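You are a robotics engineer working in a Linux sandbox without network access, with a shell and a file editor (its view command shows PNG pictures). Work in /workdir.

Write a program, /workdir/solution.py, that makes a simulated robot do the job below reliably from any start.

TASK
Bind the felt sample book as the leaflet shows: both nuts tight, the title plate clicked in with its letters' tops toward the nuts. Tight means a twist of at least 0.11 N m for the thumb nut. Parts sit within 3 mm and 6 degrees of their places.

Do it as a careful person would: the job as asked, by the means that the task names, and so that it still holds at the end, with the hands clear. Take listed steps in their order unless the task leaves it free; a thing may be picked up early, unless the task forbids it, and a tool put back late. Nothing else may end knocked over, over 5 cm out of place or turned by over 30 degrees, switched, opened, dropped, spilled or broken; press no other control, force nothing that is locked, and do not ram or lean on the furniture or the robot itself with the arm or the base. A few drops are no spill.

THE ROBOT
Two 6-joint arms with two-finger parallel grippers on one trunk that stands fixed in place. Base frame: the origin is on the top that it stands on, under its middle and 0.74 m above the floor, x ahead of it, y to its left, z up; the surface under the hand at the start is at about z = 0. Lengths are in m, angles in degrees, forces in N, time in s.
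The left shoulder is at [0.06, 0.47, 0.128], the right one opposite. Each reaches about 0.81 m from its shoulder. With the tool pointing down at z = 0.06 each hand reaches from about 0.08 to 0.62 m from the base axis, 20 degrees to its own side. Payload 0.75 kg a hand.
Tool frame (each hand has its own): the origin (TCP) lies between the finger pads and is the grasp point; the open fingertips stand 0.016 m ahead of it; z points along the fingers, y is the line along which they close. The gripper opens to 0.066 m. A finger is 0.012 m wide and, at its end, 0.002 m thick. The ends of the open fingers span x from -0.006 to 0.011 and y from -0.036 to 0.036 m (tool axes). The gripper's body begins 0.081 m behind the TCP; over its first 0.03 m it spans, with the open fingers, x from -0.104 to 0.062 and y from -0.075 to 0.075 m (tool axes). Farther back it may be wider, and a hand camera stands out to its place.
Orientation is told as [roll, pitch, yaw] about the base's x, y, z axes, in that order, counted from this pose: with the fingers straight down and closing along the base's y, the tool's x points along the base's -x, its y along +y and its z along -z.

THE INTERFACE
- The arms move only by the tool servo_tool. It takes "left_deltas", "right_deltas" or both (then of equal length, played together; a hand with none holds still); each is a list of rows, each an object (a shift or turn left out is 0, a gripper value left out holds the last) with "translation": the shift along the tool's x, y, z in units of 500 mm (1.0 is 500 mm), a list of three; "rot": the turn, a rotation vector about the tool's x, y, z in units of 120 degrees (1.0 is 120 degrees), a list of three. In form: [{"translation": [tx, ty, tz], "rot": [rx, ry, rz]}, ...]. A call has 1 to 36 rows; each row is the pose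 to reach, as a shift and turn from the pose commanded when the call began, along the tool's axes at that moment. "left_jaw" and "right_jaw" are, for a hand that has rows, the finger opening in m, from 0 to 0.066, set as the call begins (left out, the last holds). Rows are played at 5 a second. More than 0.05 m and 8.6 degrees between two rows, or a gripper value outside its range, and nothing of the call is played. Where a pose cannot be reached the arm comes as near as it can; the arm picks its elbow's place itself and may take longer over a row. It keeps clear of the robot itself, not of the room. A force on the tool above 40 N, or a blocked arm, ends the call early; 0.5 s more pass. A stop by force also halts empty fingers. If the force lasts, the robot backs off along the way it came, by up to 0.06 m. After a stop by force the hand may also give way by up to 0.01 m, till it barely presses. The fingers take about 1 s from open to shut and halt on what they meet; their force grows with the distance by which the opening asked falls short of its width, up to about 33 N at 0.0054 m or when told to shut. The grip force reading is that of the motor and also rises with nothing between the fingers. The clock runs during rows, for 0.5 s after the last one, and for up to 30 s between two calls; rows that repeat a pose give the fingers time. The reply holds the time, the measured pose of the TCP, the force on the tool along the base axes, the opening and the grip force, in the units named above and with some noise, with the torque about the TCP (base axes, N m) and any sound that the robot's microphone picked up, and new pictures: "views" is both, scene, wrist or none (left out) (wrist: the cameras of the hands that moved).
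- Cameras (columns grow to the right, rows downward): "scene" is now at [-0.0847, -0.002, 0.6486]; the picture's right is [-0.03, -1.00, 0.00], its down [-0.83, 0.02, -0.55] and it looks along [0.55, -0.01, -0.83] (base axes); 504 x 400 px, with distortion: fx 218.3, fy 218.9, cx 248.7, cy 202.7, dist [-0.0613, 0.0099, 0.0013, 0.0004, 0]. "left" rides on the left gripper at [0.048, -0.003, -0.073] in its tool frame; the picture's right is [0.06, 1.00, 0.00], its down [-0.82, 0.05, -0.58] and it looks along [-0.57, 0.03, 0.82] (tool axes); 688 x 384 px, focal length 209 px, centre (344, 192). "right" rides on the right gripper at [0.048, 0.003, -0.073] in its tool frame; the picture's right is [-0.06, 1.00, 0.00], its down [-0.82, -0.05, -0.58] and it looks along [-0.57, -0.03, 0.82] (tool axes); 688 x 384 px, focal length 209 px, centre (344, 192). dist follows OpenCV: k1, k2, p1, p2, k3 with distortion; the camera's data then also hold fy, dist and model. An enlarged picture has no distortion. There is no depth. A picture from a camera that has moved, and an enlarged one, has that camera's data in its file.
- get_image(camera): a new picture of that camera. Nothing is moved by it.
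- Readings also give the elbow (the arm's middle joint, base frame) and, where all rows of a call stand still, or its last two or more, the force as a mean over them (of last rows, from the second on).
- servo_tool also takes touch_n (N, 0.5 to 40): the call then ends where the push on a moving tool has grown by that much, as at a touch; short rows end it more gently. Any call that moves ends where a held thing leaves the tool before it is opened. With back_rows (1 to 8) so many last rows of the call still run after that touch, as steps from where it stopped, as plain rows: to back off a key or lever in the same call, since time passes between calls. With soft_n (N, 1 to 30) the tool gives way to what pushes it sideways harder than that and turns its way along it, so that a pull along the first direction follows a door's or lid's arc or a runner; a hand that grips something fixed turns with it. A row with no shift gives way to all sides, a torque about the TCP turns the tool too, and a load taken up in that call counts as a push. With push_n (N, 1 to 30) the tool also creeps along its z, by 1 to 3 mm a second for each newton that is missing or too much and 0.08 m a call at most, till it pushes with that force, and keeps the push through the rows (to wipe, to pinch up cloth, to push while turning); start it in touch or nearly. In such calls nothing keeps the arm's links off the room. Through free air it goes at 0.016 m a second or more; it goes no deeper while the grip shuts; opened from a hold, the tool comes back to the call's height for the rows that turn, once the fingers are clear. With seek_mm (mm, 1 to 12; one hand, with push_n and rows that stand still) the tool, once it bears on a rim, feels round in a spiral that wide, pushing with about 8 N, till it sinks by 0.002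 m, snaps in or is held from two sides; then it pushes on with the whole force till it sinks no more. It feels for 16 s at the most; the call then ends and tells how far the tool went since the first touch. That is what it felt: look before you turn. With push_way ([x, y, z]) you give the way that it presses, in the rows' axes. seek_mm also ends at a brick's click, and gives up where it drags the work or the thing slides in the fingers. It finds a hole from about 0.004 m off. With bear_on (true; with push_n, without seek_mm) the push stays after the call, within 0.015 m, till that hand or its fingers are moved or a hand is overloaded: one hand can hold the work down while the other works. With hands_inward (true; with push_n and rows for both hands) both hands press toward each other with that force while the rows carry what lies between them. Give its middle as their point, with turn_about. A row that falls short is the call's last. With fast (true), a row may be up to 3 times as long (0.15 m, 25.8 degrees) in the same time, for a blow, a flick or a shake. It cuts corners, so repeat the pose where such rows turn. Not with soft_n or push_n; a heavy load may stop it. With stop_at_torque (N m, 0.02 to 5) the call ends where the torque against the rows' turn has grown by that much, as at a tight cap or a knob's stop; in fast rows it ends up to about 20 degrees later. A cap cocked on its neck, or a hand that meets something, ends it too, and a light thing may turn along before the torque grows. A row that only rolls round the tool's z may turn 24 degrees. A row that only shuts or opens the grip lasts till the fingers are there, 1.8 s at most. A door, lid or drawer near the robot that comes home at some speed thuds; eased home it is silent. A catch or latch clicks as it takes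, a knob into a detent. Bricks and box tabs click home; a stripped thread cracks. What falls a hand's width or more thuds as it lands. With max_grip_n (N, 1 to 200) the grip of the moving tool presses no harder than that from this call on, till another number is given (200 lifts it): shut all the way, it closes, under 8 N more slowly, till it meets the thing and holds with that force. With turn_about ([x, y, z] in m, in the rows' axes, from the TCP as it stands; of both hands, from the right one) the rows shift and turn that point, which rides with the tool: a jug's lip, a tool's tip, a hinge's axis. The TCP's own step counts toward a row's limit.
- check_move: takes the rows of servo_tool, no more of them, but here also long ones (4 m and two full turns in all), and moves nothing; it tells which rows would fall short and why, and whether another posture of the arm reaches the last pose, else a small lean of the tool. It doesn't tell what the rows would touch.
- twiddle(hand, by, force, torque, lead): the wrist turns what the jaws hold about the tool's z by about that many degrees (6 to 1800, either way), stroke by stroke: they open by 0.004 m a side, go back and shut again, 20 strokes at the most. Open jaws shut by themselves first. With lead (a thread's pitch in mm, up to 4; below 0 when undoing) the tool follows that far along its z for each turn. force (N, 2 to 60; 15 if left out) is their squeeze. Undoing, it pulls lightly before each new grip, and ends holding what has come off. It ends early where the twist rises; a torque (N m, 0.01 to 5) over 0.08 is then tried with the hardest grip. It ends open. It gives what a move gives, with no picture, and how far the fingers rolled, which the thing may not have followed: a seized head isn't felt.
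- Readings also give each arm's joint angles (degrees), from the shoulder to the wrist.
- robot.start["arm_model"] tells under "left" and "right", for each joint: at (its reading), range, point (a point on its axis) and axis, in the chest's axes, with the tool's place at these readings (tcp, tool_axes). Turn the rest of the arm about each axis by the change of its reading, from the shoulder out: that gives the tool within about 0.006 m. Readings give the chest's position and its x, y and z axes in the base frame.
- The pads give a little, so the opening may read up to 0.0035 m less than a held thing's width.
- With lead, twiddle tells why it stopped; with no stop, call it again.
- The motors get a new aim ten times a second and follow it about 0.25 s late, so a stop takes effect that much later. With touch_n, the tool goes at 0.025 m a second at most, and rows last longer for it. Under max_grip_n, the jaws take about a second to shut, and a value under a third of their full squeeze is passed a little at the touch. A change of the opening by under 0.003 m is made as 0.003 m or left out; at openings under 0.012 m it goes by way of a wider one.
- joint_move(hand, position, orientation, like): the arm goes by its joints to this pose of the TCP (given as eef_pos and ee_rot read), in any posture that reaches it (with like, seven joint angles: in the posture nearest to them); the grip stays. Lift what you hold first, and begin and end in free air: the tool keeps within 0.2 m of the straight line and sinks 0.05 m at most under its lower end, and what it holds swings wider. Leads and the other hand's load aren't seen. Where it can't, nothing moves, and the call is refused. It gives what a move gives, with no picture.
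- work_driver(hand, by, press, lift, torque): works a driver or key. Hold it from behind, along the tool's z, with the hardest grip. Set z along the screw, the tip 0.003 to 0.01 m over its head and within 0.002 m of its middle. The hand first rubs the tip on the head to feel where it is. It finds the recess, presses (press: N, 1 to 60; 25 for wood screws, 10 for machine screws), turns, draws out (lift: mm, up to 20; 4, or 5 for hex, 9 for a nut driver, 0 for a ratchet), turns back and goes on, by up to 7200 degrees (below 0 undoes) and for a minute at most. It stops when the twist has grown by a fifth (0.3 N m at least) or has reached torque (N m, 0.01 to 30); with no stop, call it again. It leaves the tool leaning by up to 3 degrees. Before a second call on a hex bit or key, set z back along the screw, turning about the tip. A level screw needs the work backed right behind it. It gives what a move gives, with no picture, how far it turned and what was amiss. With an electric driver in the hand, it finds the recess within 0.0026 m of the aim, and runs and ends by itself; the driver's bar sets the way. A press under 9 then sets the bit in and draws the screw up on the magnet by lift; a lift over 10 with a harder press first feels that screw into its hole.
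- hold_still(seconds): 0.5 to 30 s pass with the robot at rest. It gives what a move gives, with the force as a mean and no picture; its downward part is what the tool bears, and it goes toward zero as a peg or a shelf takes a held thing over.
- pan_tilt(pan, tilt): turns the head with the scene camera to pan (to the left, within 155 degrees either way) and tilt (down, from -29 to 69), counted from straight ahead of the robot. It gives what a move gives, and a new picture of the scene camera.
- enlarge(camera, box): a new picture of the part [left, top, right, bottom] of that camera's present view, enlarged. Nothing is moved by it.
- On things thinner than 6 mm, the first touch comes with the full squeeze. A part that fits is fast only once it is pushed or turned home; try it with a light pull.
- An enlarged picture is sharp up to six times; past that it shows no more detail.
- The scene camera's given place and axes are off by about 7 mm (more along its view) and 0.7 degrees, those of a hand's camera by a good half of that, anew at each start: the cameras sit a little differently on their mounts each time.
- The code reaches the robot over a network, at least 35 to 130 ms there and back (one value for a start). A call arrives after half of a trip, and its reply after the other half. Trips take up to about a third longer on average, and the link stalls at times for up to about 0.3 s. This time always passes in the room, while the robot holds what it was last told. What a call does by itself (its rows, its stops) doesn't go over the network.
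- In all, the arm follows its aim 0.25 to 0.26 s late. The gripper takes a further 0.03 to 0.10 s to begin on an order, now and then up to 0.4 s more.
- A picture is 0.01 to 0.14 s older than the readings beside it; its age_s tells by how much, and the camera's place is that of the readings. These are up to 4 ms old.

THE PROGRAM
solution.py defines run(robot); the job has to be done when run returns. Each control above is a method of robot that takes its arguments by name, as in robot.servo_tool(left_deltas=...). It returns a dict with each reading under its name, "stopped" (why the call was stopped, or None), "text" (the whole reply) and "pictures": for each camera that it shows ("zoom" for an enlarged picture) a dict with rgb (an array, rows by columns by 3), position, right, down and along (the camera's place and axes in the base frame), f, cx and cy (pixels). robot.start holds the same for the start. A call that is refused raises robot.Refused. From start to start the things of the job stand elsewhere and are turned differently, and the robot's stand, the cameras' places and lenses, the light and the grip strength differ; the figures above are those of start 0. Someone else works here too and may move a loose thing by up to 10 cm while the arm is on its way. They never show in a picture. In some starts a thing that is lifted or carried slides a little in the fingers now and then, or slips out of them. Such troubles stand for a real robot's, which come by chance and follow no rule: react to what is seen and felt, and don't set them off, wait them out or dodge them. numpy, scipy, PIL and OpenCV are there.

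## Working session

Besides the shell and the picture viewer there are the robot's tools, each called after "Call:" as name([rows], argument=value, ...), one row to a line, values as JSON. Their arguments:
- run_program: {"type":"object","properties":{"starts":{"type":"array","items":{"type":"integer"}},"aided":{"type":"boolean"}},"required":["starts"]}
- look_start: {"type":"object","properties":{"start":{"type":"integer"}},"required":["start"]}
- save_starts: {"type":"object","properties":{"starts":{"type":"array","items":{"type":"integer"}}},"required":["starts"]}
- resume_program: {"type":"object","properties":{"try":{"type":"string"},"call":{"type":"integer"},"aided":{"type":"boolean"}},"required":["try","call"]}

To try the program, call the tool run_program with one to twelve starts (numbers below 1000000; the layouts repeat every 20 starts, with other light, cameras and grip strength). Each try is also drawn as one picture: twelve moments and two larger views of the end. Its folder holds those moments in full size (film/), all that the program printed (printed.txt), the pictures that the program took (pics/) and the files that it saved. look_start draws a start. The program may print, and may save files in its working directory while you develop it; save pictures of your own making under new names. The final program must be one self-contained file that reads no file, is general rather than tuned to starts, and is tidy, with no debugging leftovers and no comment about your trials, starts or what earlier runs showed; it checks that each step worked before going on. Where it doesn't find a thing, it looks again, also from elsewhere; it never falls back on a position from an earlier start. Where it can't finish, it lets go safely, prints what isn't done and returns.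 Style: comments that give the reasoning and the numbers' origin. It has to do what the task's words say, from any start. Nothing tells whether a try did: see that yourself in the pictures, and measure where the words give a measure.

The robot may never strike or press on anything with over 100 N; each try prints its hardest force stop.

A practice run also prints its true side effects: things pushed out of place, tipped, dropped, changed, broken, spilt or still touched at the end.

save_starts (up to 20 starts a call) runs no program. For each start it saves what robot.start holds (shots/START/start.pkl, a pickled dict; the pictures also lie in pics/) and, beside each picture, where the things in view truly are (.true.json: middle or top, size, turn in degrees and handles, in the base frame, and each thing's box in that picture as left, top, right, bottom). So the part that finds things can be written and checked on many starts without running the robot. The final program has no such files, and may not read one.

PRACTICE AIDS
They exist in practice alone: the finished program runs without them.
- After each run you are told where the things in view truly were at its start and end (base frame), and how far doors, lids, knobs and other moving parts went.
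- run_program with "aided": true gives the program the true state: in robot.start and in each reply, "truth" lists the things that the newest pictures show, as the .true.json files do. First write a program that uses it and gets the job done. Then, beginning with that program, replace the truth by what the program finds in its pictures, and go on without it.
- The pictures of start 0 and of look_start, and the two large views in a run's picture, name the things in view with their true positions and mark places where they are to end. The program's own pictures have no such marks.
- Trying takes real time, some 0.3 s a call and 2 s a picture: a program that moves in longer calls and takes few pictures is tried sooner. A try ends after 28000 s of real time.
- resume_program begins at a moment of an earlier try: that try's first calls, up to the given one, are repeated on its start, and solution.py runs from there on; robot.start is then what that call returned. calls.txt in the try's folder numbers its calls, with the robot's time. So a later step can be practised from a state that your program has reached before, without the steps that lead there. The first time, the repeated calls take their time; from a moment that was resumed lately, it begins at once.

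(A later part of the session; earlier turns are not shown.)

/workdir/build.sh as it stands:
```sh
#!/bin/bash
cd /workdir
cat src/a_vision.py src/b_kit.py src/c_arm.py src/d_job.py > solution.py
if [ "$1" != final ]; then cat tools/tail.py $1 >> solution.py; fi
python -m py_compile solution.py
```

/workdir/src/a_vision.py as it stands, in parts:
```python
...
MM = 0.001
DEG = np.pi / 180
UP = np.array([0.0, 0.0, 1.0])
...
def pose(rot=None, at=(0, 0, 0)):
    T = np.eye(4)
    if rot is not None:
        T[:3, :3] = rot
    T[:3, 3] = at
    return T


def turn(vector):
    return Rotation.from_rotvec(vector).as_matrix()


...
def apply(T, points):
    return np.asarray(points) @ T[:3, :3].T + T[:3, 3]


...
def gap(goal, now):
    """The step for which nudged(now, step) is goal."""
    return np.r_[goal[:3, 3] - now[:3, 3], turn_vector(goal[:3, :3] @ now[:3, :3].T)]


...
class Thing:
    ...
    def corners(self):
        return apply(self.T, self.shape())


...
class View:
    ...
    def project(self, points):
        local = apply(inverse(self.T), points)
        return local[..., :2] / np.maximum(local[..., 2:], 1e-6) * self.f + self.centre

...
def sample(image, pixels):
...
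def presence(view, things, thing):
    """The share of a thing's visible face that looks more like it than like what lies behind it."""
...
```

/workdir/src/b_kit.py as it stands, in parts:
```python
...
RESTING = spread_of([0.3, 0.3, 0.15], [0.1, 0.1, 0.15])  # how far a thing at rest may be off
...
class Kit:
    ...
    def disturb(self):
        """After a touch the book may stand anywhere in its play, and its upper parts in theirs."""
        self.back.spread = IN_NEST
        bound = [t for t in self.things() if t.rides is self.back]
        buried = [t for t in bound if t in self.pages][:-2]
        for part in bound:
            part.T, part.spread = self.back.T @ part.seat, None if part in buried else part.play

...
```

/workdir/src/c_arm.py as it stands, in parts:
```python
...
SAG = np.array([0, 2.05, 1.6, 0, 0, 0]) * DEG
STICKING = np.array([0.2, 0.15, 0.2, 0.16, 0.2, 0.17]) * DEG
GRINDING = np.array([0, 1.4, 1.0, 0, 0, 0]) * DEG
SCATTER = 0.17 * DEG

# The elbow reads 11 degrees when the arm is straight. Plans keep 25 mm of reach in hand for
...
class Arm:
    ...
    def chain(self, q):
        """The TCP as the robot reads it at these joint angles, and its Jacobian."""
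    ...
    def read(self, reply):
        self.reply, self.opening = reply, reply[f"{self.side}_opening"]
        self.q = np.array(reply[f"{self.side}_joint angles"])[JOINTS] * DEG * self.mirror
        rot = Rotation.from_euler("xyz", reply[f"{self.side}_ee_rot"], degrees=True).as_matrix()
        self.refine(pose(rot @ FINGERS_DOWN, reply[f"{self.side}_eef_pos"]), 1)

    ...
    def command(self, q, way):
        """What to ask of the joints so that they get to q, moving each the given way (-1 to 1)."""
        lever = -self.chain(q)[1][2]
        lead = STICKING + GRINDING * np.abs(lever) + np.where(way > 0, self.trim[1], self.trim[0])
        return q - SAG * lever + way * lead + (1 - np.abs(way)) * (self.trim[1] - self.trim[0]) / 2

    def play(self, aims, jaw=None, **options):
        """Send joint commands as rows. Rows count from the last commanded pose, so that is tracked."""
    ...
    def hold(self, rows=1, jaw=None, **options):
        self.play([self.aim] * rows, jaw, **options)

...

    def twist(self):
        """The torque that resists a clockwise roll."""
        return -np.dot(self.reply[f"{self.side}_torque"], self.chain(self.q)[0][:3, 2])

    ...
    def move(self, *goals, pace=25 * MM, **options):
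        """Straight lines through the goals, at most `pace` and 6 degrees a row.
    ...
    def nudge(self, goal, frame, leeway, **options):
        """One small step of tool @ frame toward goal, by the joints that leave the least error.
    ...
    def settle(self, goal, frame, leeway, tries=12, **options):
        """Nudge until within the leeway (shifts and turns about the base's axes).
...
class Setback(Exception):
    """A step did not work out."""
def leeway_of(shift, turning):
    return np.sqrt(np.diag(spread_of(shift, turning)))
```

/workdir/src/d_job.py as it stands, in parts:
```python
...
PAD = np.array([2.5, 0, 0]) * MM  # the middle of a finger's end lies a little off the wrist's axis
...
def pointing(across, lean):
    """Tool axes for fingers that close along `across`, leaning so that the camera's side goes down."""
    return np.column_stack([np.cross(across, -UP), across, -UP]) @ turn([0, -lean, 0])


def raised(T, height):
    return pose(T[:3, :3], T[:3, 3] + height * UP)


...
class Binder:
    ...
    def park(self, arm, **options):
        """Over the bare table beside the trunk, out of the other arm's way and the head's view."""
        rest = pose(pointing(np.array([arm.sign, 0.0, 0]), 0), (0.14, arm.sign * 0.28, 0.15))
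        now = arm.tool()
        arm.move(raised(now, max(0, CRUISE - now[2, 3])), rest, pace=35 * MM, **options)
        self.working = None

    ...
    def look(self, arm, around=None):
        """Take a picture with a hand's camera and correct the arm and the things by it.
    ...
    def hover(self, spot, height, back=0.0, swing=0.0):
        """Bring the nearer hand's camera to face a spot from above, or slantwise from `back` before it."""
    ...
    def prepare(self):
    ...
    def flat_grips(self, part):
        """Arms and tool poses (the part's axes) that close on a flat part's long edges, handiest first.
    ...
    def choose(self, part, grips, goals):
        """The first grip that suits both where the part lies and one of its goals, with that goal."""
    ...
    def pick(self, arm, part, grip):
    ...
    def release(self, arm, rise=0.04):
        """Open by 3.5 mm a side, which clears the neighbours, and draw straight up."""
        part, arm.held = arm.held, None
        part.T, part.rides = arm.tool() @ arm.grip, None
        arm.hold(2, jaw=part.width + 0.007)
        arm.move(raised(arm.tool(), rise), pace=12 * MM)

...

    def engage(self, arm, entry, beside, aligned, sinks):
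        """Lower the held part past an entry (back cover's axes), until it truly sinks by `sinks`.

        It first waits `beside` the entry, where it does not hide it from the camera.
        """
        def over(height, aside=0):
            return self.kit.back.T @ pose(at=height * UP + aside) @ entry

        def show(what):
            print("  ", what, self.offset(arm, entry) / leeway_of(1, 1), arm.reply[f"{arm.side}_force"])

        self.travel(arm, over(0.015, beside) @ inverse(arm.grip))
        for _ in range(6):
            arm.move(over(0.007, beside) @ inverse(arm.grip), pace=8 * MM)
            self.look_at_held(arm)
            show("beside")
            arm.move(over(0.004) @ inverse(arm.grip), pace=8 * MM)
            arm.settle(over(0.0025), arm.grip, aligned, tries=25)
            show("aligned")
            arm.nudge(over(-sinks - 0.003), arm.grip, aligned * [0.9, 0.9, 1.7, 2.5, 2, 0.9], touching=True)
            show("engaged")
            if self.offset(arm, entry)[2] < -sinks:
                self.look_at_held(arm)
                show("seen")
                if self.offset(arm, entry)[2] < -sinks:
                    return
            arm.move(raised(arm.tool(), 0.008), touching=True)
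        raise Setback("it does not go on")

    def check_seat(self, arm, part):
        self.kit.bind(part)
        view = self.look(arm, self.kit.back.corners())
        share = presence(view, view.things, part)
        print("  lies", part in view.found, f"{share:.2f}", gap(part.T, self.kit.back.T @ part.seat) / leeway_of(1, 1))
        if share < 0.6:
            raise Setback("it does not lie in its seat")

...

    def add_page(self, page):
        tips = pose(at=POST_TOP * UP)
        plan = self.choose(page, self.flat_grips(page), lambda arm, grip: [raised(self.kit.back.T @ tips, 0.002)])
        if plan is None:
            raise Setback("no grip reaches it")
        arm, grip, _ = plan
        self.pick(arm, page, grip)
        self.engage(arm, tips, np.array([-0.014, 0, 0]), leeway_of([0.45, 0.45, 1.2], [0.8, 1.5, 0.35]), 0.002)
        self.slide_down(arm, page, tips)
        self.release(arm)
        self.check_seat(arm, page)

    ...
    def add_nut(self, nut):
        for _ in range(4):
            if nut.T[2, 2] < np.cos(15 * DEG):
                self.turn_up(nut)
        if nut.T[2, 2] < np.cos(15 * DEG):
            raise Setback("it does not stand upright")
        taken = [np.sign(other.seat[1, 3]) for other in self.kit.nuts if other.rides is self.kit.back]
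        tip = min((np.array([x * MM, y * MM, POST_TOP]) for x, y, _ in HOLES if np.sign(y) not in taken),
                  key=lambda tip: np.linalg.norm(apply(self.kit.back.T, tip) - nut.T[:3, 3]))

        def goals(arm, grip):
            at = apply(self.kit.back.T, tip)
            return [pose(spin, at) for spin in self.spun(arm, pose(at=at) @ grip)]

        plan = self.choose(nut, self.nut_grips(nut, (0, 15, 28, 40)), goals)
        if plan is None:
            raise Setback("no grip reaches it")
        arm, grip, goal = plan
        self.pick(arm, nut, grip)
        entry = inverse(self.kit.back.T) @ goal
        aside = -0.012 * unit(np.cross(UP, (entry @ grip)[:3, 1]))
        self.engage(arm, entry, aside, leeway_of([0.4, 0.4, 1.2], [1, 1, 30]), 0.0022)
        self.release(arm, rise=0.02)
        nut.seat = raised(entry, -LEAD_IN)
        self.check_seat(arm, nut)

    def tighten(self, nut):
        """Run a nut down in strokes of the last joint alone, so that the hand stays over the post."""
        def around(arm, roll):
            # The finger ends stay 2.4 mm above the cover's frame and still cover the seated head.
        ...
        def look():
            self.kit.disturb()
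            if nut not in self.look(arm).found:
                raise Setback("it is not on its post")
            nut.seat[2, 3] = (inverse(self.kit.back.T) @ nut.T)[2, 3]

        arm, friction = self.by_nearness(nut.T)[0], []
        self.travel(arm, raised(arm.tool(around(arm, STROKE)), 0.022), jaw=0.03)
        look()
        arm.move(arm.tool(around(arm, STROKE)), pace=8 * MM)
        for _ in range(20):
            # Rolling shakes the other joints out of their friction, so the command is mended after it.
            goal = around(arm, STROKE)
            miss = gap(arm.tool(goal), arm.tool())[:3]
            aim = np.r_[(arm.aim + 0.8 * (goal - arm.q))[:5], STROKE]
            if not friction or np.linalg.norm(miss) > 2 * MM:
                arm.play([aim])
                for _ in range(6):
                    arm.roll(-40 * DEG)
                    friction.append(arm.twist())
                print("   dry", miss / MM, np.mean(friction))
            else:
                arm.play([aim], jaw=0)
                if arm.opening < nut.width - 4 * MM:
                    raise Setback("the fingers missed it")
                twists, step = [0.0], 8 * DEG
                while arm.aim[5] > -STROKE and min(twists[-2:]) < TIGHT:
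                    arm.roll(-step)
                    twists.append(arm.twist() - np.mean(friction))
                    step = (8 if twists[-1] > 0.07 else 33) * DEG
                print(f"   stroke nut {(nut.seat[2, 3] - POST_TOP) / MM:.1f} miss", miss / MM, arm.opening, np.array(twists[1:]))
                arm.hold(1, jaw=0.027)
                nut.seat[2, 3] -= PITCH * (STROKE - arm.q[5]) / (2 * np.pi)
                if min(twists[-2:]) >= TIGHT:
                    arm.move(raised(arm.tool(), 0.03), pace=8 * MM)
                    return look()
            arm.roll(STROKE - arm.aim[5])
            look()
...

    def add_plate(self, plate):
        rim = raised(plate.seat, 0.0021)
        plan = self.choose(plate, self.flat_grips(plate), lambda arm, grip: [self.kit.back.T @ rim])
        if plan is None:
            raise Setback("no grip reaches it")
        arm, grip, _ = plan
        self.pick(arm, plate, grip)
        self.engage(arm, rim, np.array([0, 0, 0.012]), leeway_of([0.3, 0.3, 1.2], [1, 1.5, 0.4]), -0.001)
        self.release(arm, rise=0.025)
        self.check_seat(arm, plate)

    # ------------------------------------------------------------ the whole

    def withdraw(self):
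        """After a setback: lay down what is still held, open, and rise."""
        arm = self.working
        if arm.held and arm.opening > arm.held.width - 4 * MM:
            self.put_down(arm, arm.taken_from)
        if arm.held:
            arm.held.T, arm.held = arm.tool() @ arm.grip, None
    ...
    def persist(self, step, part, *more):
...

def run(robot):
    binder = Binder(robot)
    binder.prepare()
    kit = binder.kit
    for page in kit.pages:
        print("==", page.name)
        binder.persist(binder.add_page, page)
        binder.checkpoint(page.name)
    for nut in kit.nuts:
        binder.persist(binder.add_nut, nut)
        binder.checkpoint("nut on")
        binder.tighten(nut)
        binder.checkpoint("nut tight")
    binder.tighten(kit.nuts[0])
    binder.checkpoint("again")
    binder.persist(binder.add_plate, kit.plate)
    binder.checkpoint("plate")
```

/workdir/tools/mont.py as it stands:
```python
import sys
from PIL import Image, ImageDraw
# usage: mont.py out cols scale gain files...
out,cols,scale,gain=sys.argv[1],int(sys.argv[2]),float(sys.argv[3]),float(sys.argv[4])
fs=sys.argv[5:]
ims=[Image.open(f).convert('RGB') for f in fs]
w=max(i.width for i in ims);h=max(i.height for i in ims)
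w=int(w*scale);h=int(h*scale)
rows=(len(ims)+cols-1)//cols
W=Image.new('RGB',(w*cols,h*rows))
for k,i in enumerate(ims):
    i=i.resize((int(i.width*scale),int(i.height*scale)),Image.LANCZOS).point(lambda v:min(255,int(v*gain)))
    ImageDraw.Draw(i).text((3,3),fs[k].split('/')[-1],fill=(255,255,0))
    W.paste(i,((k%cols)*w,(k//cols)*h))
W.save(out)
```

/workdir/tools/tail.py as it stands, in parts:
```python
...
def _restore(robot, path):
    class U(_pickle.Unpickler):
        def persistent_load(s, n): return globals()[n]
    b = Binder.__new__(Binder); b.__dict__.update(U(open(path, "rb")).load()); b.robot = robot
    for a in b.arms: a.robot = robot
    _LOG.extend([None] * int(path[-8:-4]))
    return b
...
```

```bash
cd /workdir; python - <<'EOF'
import re
p='src/c_arm.py'; s=open(p).read()
s=s.replace('''GRINDING = np.array([0, 1.4, 1.0, 0, 0, 0]) * DEG
''','''GRINDING = np.array([0, 1.4, 1.0, 0, 0, 0]) * DEG
SAG_LOAD = 8  # N on the hand bend the joints as far as SAG
''')
s=s.replace('''    def twist(self):''','''    def press(self, force):
        """Bear straight down. Asking for a deeper pose would push sideways too, through the wrist."""
        bend = -SAG * self.chain(self.q)[1][2]
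        self.play([self.command(self.q, np.sign(bend)) + bend * force / SAG_LOAD] * 3)

    def twist(self):''')
open(p,'w').write(s)
p='src/d_job.py'; s=open(p).read()
a=s.index("    def add_plate(self, plate):"); b=s.index("    # ------------------------------------------------------------ the whole")
s=s[:a]+'''    def read_letters(self, plate):
        """Set the plate's x toward its letters' tops, which hold a sixth more ink than their feet (F, T, R)."""
        arm = self.hover(plate.T[:3, 3], 0.05)
        view = arm and self.look(arm, plate.corners())
        if not view or plate not in view.found:
            raise Setback("it is not where it was")
        face = np.array([[(x, y, 5.7) for y in np.arange(-26, 26, 0.25)] for x in np.arange(-8, 8.1, 0.25)]) * MM
        light = sample(view.rgb, view.project(apply(plate.T, face))).mean(-1)
        ink = np.mean(1 - light / light.max(0), axis=1)
        ink = ink[ink >= (ink.max() + ink.min()) / 2]
        print("  ink", ink.mean(), ink[-8:].mean() / ink[:8].mean())
        if ink.mean() < 0.2:  # the letters cover 0.4 of their band
            raise Setback("it lies face down")
        if ink[-8:].mean() < ink[:8].mean():
            plate.T = plate.T @ pose(turn(UP * np.pi))

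    def add_plate(self, plate):
        self.read_letters(plate)
        rim = raised(plate.seat, 0.0021)
        plan = self.choose(plate, self.flat_grips(plate), lambda arm, grip: [self.kit.back.T @ rim])
        if plan is None:
            raise Setback("no grip reaches it")
        arm, grip, _ = plan
        self.pick(arm, plate, grip)
        self.engage(arm, rim @ self.err, np.array([0, 0, 0.012]), leeway_of([0.4, 0.4, 1.2], [1, 1.5, 0.5]), -0.001)
        self.release(arm, rise=0.025)
        self.check_seat(arm, plate)
        self.click_in(arm, plate)
        self.check_seat(arm, plate)

    def click_in(self, arm, plate):
        """Press on the plate's middle with the fingers shut, harder and harder until it snaps."""
        rot = plate.T[:3, :3] @ pointing(np.array([arm.sign, 0.0, 0]), 0)
        tool = pose(rot, apply(plate.T, [0, 0, 0.0065]) - rot @ PAD)
        arm.move(raised(tool, 0.02), jaw=0)
        arm.move(raised(tool, 0.004), pace=6 * MM)
        arm.settle(raised(tool, 0.002), np.eye(4), leeway_of([1.2, 1.2, 1], 2))
        arm.nudge(raised(tool, -0.002), np.eye(4), leeway_of([1.2, 1.2, 1], 2), touching=True)
        for force in range(6, 36, 4):
            arm.press(force)
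            print("  press", force, gap(arm.tool(), tool) / leeway_of(1, 1), arm.reply[f"{arm.side}_force"], arm.reply.get("heard"))
            if "snap" in arm.reply.get("heard", ""):
                break
        snapped = "snap" in arm.reply.get("heard", "")
        arm.move(raised(tool, 0.025), pace=8 * MM, touching=True)
        arm.hold(2, jaw=0.045)
        self.kit.disturb()
        if not snapped:
            raise Setback("it does not click")

'''+s[b:]
open(p,'w').write(s)
EOF
cat > /tmp/x7.py <<'EOF'
def _run(robot):
    binder = _restore(robot, "/workdir/runs/030_start0/state0712.pkl")
    kit = binder.kit; arm = binder.arms[1]; plate = kit.plate
    binder.err = pose(at=(0.001, 0.0, 0))
    plate.rides = None
    plate.spread = RESTING
    binder.add_plate(plate)
EOF
./build.sh /tmp/x7.py
```

```text
(no output)
```

Call:
resume_program(try="030_start0", call=712)

```text
start 0: the program ran to its end; ended at 947 s after 36 calls; force stops 0; side effects: felt title is still touched; picture: runs/032_start0/film.png
truly, at the start (base frame, m): green sample leaf middle [0.275, 0.164, 0.022], turned -90.0 degrees; spacer strip middle [0.275, 0.325, 0.022], turned -90.0 degrees; blue sample leaf middle [0.455, -0.186, 0.022], turned -90.0 degrees; spacer strip middle [0.365, 0.325, 0.022], turned -90.0 degrees; red sample leaf middle [0.455, 0.164, 0.022], turned -90.0 degrees; spacer strip middle [0.455, 0.325, 0.022], turned -90.0 degrees; yellow sample leaf middle [0.275, -0.186, 0.022], turned -90.0 degrees; spacer strip middle [0.275, -0.345, 0.022], turned -90.0 degrees; pink sample leaf middle [0.365, 0.164, 0.022], turned -90.0 degrees; spacer strip middle [0.365, -0.345, 0.022], turned -90.0 degrees; front cover middle [0.365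, -0.181, 0.023], turned -90.0 degrees; thumb nut middle [0.43, 0.059, 0.019], turned 75.0 degrees; thumb nut middle [0.388, 0.02, 0.019], turned -176.0 degrees; title plate middle [0.465, -0.01, 0.023], turned -90.0 degrees; back cover middle [0.305, -0.01, 0.033], turned -90.0 degrees; sample book kit board middle [0.365, -0.01, 0.01], turned -90.0 degrees
truly, at the end (base frame, m): green sample leaf middle [0.305, -0.011, 0.019], turned -90.0 degrees; blue sample leaf middle [0.305, -0.011, 0.024], turned -90.0 degrees; yellow sample leaf middle [0.305, -0.01, 0.034], turned -90.0 degrees; pink sample leaf middle [0.305, -0.01, 0.039], turned -90.0 degrees; front cover middle [0.306, -0.005, 0.044], turned -90.0 degrees; thumb nut middle [0.324, 0.031, 0.051], turned -6.0 degrees; thumb nut middle [0.324, -0.049, 0.051], turned 174.0 degrees; title plate middle [0.297, -0.005, 0.048], turned -90.0 degrees; back cover middle [0.306, -0.009, 0.033], turned -90.0 degrees; sample book kit board middle [0.365, -0.01, 0.01], turned -90.0 degrees; leaflet middle [0.625, -0.039, 0.133], turned -90.0 degrees
humb nut:34/59
   back moved [ 0.3   0.12 -0.02 -0.02 -0.01  0.05] grip [ 0.23 -0.37 -1.32  0.17  1.12 -0.23]
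   seen [ 0.05 -0.49  1.25 -1.66  0.05  0.34] [-1.0, -2.6, 3.9]
  look 4 call 729 right blur 0.6 met 0.91 of 388 back cover:0/0 title plate:46/55 thumb nut:0/0 thumb nut:27/46
   back moved [ 0.11 -0.09 -0.01  0.01 -0.01 -0.02] grip [-0.43  0.32  1.87 -0.33 -1.64  0.16]
   beside [ 0.3   0.11 16.12  1.56  0.34 -0.11] [-2.5, -4.3, -1.9]
   aligned [-0.37 -0.13  2.9  -0.41  0.   -0.07] [-2.3, -3.9, -1.1]
   engaged [-0.45  0.26 -0.28 -0.6   0.01 -0.03] [0.6, 0.5, 0.6]
  look 5 call 738 right blur 0.7 met 0.87 of 404 back cover:0/0 title plate:43/57 thumb nut:0/0 thumb nut:35/60
   back moved [ 0.04  0.04 -0.01 -0.01 -0.01  0.02] grip [-0.1  -0.11 -0.63  0.28  0.56  0.12]
   seen [-0.22  0.16  0.44 -1.17 -0.26 -0.31] [0.6, 0.5, 0.6]
  look 6 call 741 right blur 0.9 met 0.93 of 506 back cover:0/0 thumb nut:4/4 thumb nut:31/46
  lies True 0.84 [ 0.14  0.17  0.63 -0.02 -0.02 -0.08]
  press 6 [-0.58  1.21 -0.54 -0.01  0.15  0.08] [0.9, 1.8, 13.8] None
  press 10 [-0.79  1.2  -0.74  0.04  0.14  0.19] [-1.3, -3.6, 17.1] None
  press 14 [-0.69  1.1  -1.73 -0.    0.16  0.18] [-1.5, -1.4, 21.8] snap
Traceback (most recent call last):
  File "solution.py", line 1550, in run
    _run(_Logged(robot))
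    ~~~~^^^^^^^^^^^^^^^^
  File "solution.py", line 1561, in _run
    binder.add_plate(plate)
    ~~~~~~~~~~~~~~~~^^^^^^^
  File "solution.py", line 1426, in add_plate
    self.click_in(arm, plate)
    ~~~~~~~~~~~~~^^^^^^^^^^^^
  File "solution.py", line 1443, in click_in
    arm.move(raised(tool, 0.025), pace=8 * MM, touching=True)
    ~~~~~~~~^^^^^^^^^^^^^^^^^^^^^^^^^^^^^^^^^^^^^^^^^^^^^^^^^
  File "solution.py", line 909, in move
    self.follow(path[1:], **options)
    ~~~~~~~~~~~^^^^^^^^^^^^^^^^^^^^^
  File "solution.py", line 1542, in _logged_follow
    r = _follow(self, path, touching, **o)
  File "solution.py", line 879, in follow
    self.play(aims, **options)
    ~~~~~~~~~^^^^^^^^^^^^^^^^^
  File "solution.py", line 833, in play
    self.read(self.robot.servo_tool(**options))
              ~~~~~~~~~~~~~~~~~~~~~^^^^^^^^^^^
  File "solution.py", line 1517, in call
    r = getattr(s._r, name)(**k)
Refused: row 1 steps farther than a row can; nothing moved

real 44 cpu 4
```

```bash
cd /workdir; head -20 runs/032_start0/printed.txt; python tools/mont.py pics/m.png 2 0.8 1 runs/032_start0/look000.jpg runs/032_start0/look003.jpg runs/032_start0/look005.jpg runs/032_start0/look006.jpg
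```

```text
  look 0 call 714 right blur 4.3 met 0.86 of 727 back cover:64/71 thumb nut:4/19 thumb nut:36/89
  ink 0.48778397 1.1971098
  look 1 call 716 right blur 1.4 met 0.97 of 469 back cover:0/0 thumb nut:6/6 thumb nut:33/48
  shut 0.0187 [  -0.13    3.04    3.16 1000.  ]
  look 2 call 723 right blur 0.6 met 0.94 of 356 back cover:0/0 title plate:51/55 thumb nut:0/0 thumb nut:27/43
   back moved [ 0.16 -0.06 -0.02  0.   -0.01 -0.03] grip [ 0.81  0.12 -1.53 -0.47  0.87 -0.  ]
   beside [-0.78 -0.49 17.66 -1.18  0.49  0.2 ] [1.5, 2.5, -0.6]
   aligned [-0.37 -0.25  2.12 -0.37  0.33  0.25] [0.6, 0.3, -0.4]
   engaged [-0.33 -0.03  0.34 -0.51  0.27  0.25] [-1.0, -2.6, 3.9]
  look 3 call 726 right blur 0.7 met 0.88 of 383 back cover:0/0 title plate:49/55 thumb nut:0/0 thumb nut:34/59
   back moved [ 0.3   0.12 -0.02 -0.02 -0.01  0.05] grip [ 0.23 -0.37 -1.32  0.17  1.12 -0.23]
   seen [ 0.05 -0.49  1.25 -1.66  0.05  0.34] [-1.0, -2.6, 3.9]
  look 4 call 729 right blur 0.6 met 0.91 of 388 back cover:0/0 title plate:46/55 thumb nut:0/0 thumb nut:27/46
   back moved [ 0.11 -0.09 -0.01  0.01 -0.01 -0.02] grip [-0.43  0.32  1.87 -0.33 -1.64  0.16]
   beside [ 0.3   0.11 16.12  1.56  0.34 -0.11] [-2.5, -4.3, -1.9]
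   aligned [-0.37 -0.13  2.9  -0.41  0.   -0.07] [-2.3, -3.9, -1.1]
   engaged [-0.45  0.26 -0.28 -0.6   0.01 -0.03] [0.6, 0.5, 0.6]
  look 5 call 738 right blur 0.7 met 0.87 of 404 back cover:0/0 title plate:43/57 thumb nut:0/0 thumb nut:35/60
   back moved [ 0.04  0.04 -0.01 -0.01 -0.01  0.02] grip [-0.1  -0.11 -0.63  0.28  0.56  0.12]
   seen [-0.22  0.16  0.44 -1.17 -0.26 -0.31] [0.6, 0.5, 0.6]
```

View /workdir/pics/m.png

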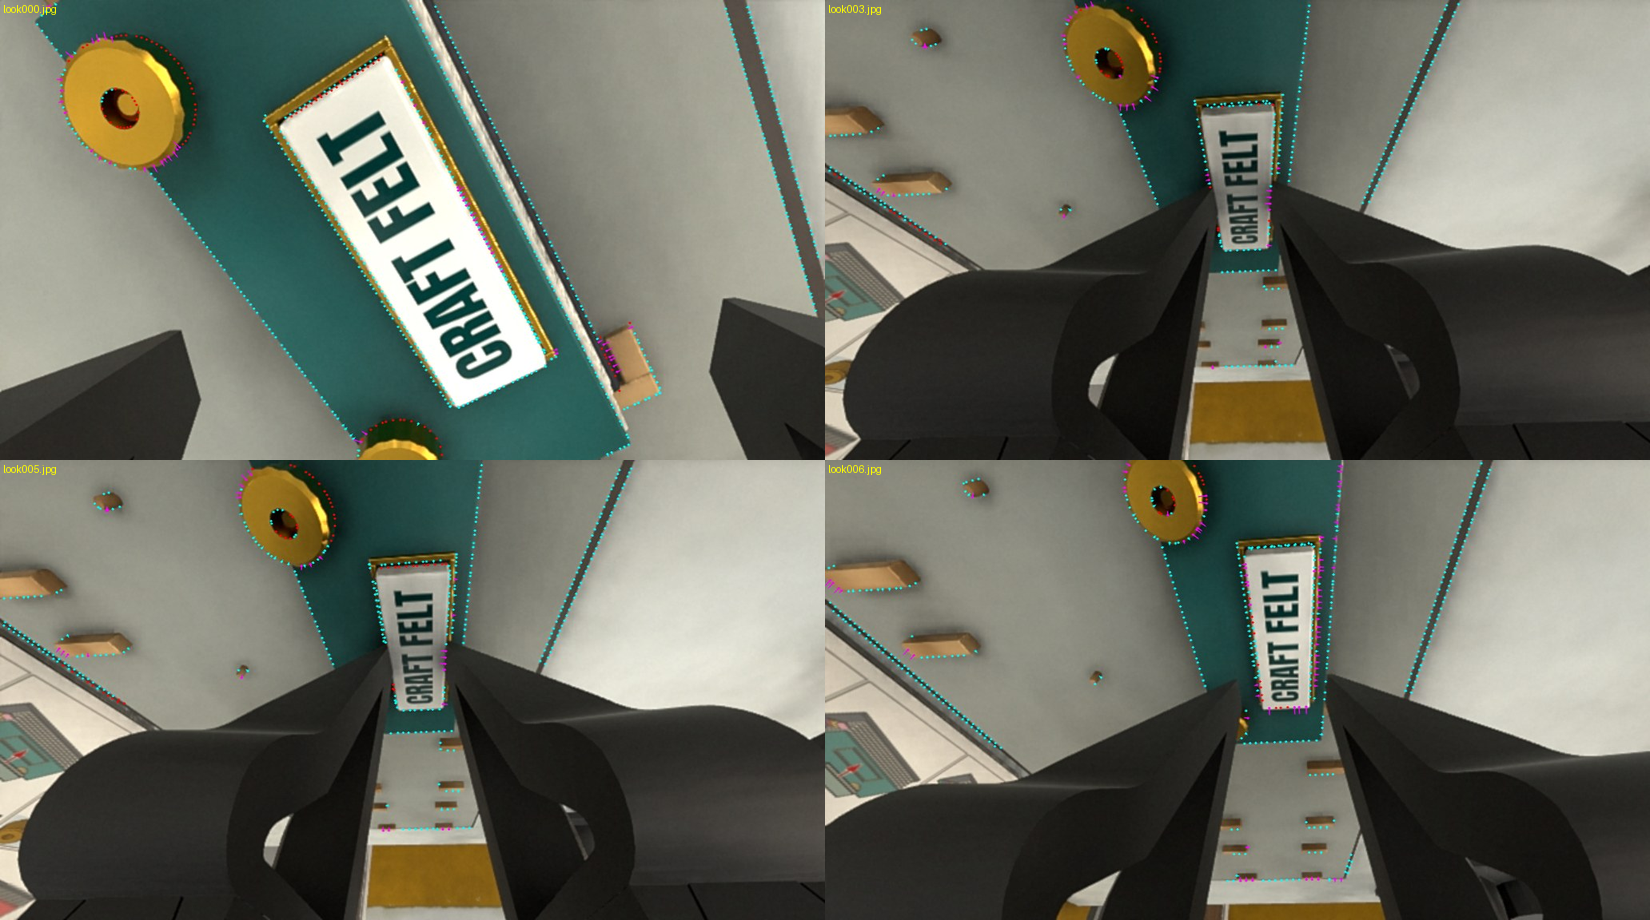

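```bash
cd /workdir; python - <<'EOF'
p='src/c_arm.py'; s=open(p).read()
s=s.replace('''            self.read(self.robot.servo_tool(**options))
            self.sent, self.aim = poses[-1]''','''            try:
                self.read(self.robot.servo_tool(**options))
            except self.robot.Refused as refusal:
                raise Setback(refusal) from refusal
            self.sent, self.aim = poses[-1]''')
open(p,'w').write(s)
p='src/d_job.py'; s=open(p).read()
s=s.replace('''    def engage(self, arm, entry, beside, aligned, sinks):
        """Lower the held part past an entry (back cover's axes), until it truly sinks by `sinks`.
''','''    def engage(self, arm, entry, beside, aligned, under):
        """Lower the held part at an entry (back cover's axes), until it is seen `under` that height above it.
''')
s=s.replace("over(-sinks - 0.003)","over(under - 0.003)").replace("[2] < -sinks:","[2] < under:")
s=s.replace("[0.8, 1.5, 0.35]), 0.002)","[0.8, 1.5, 0.35]), -0.002)").replace("[1, 1, 30]), 0.0022)","[1, 1, 30]), -0.002)")
s=s.replace('''rim @ self.err, np.array([0, 0, 0.012]), leeway_of([0.4, 0.4, 1.2], [1, 1.5, 0.5]), -0.001)''','''rim, np.array([0, 0, 0.012]), leeway_of([0.45, 0.45, 1.2], [1, 1.5, 0.6]), 0.0015)''')
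s=s.replace('''        snapped = "snap" in arm.reply.get("heard", "")
''','''        snapped = "snap" in arm.reply.get("heard", "")
        arm.press(0)
''')
s=s.replace('''            if nut not in self.look(arm).found:
                raise Setback("it is not on its post")
''','''            view = self.look(arm)
            if nut not in view.found and presence(view, view.things, nut) < 0.6:
                raise Setback("it is not on its post")
''')
s=s.replace('''(arm.aim + 0.8 * (goal - arm.q))[:5]''','''(arm.aim + (0.7 if friction else 0) * (goal - arm.q))[:5]''')
s=s.replace('''(8 if twists[-1] > 0.07 else 33)''','''(8 if max(twists[-3:]) > 0.07 else 33)''')
s=s.replace('''    def add_page(self, page):
''','''    def add_page(self, page):
        if np.all(np.abs(gap(page.T, self.kit.back.T @ page.seat)) < leeway_of(2, 3)):  # it fell into place
            return self.check_seat(self.working, page)
''')
s=s.replace('''        self.check_seat(arm, nut)

''','''        self.check_seat(arm, nut)
        self.checkpoint("nut on")
        self.tighten(nut)

''')
a=s.index("def run(robot):")
s=s[:a]+'''def run(robot):
    binder = Binder(robot)
    try:
        binder.prepare()
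        kit = binder.kit
        for step, parts in ((binder.add_page, kit.pages), (binder.add_nut, kit.nuts), (binder.add_plate, [kit.plate])):
            for part in parts:
                print("==", part.name)
                binder.persist(step, part)
                binder.checkpoint(part.name)
        print("The book is bound.")
    except Setback as setback:
        print(f"Not finished: {setback}.")
    if binder.working:
        binder.park(binder.working)
'''
open(p,'w').write(s)
EOF
./build.sh
```

```text
(no output)
```

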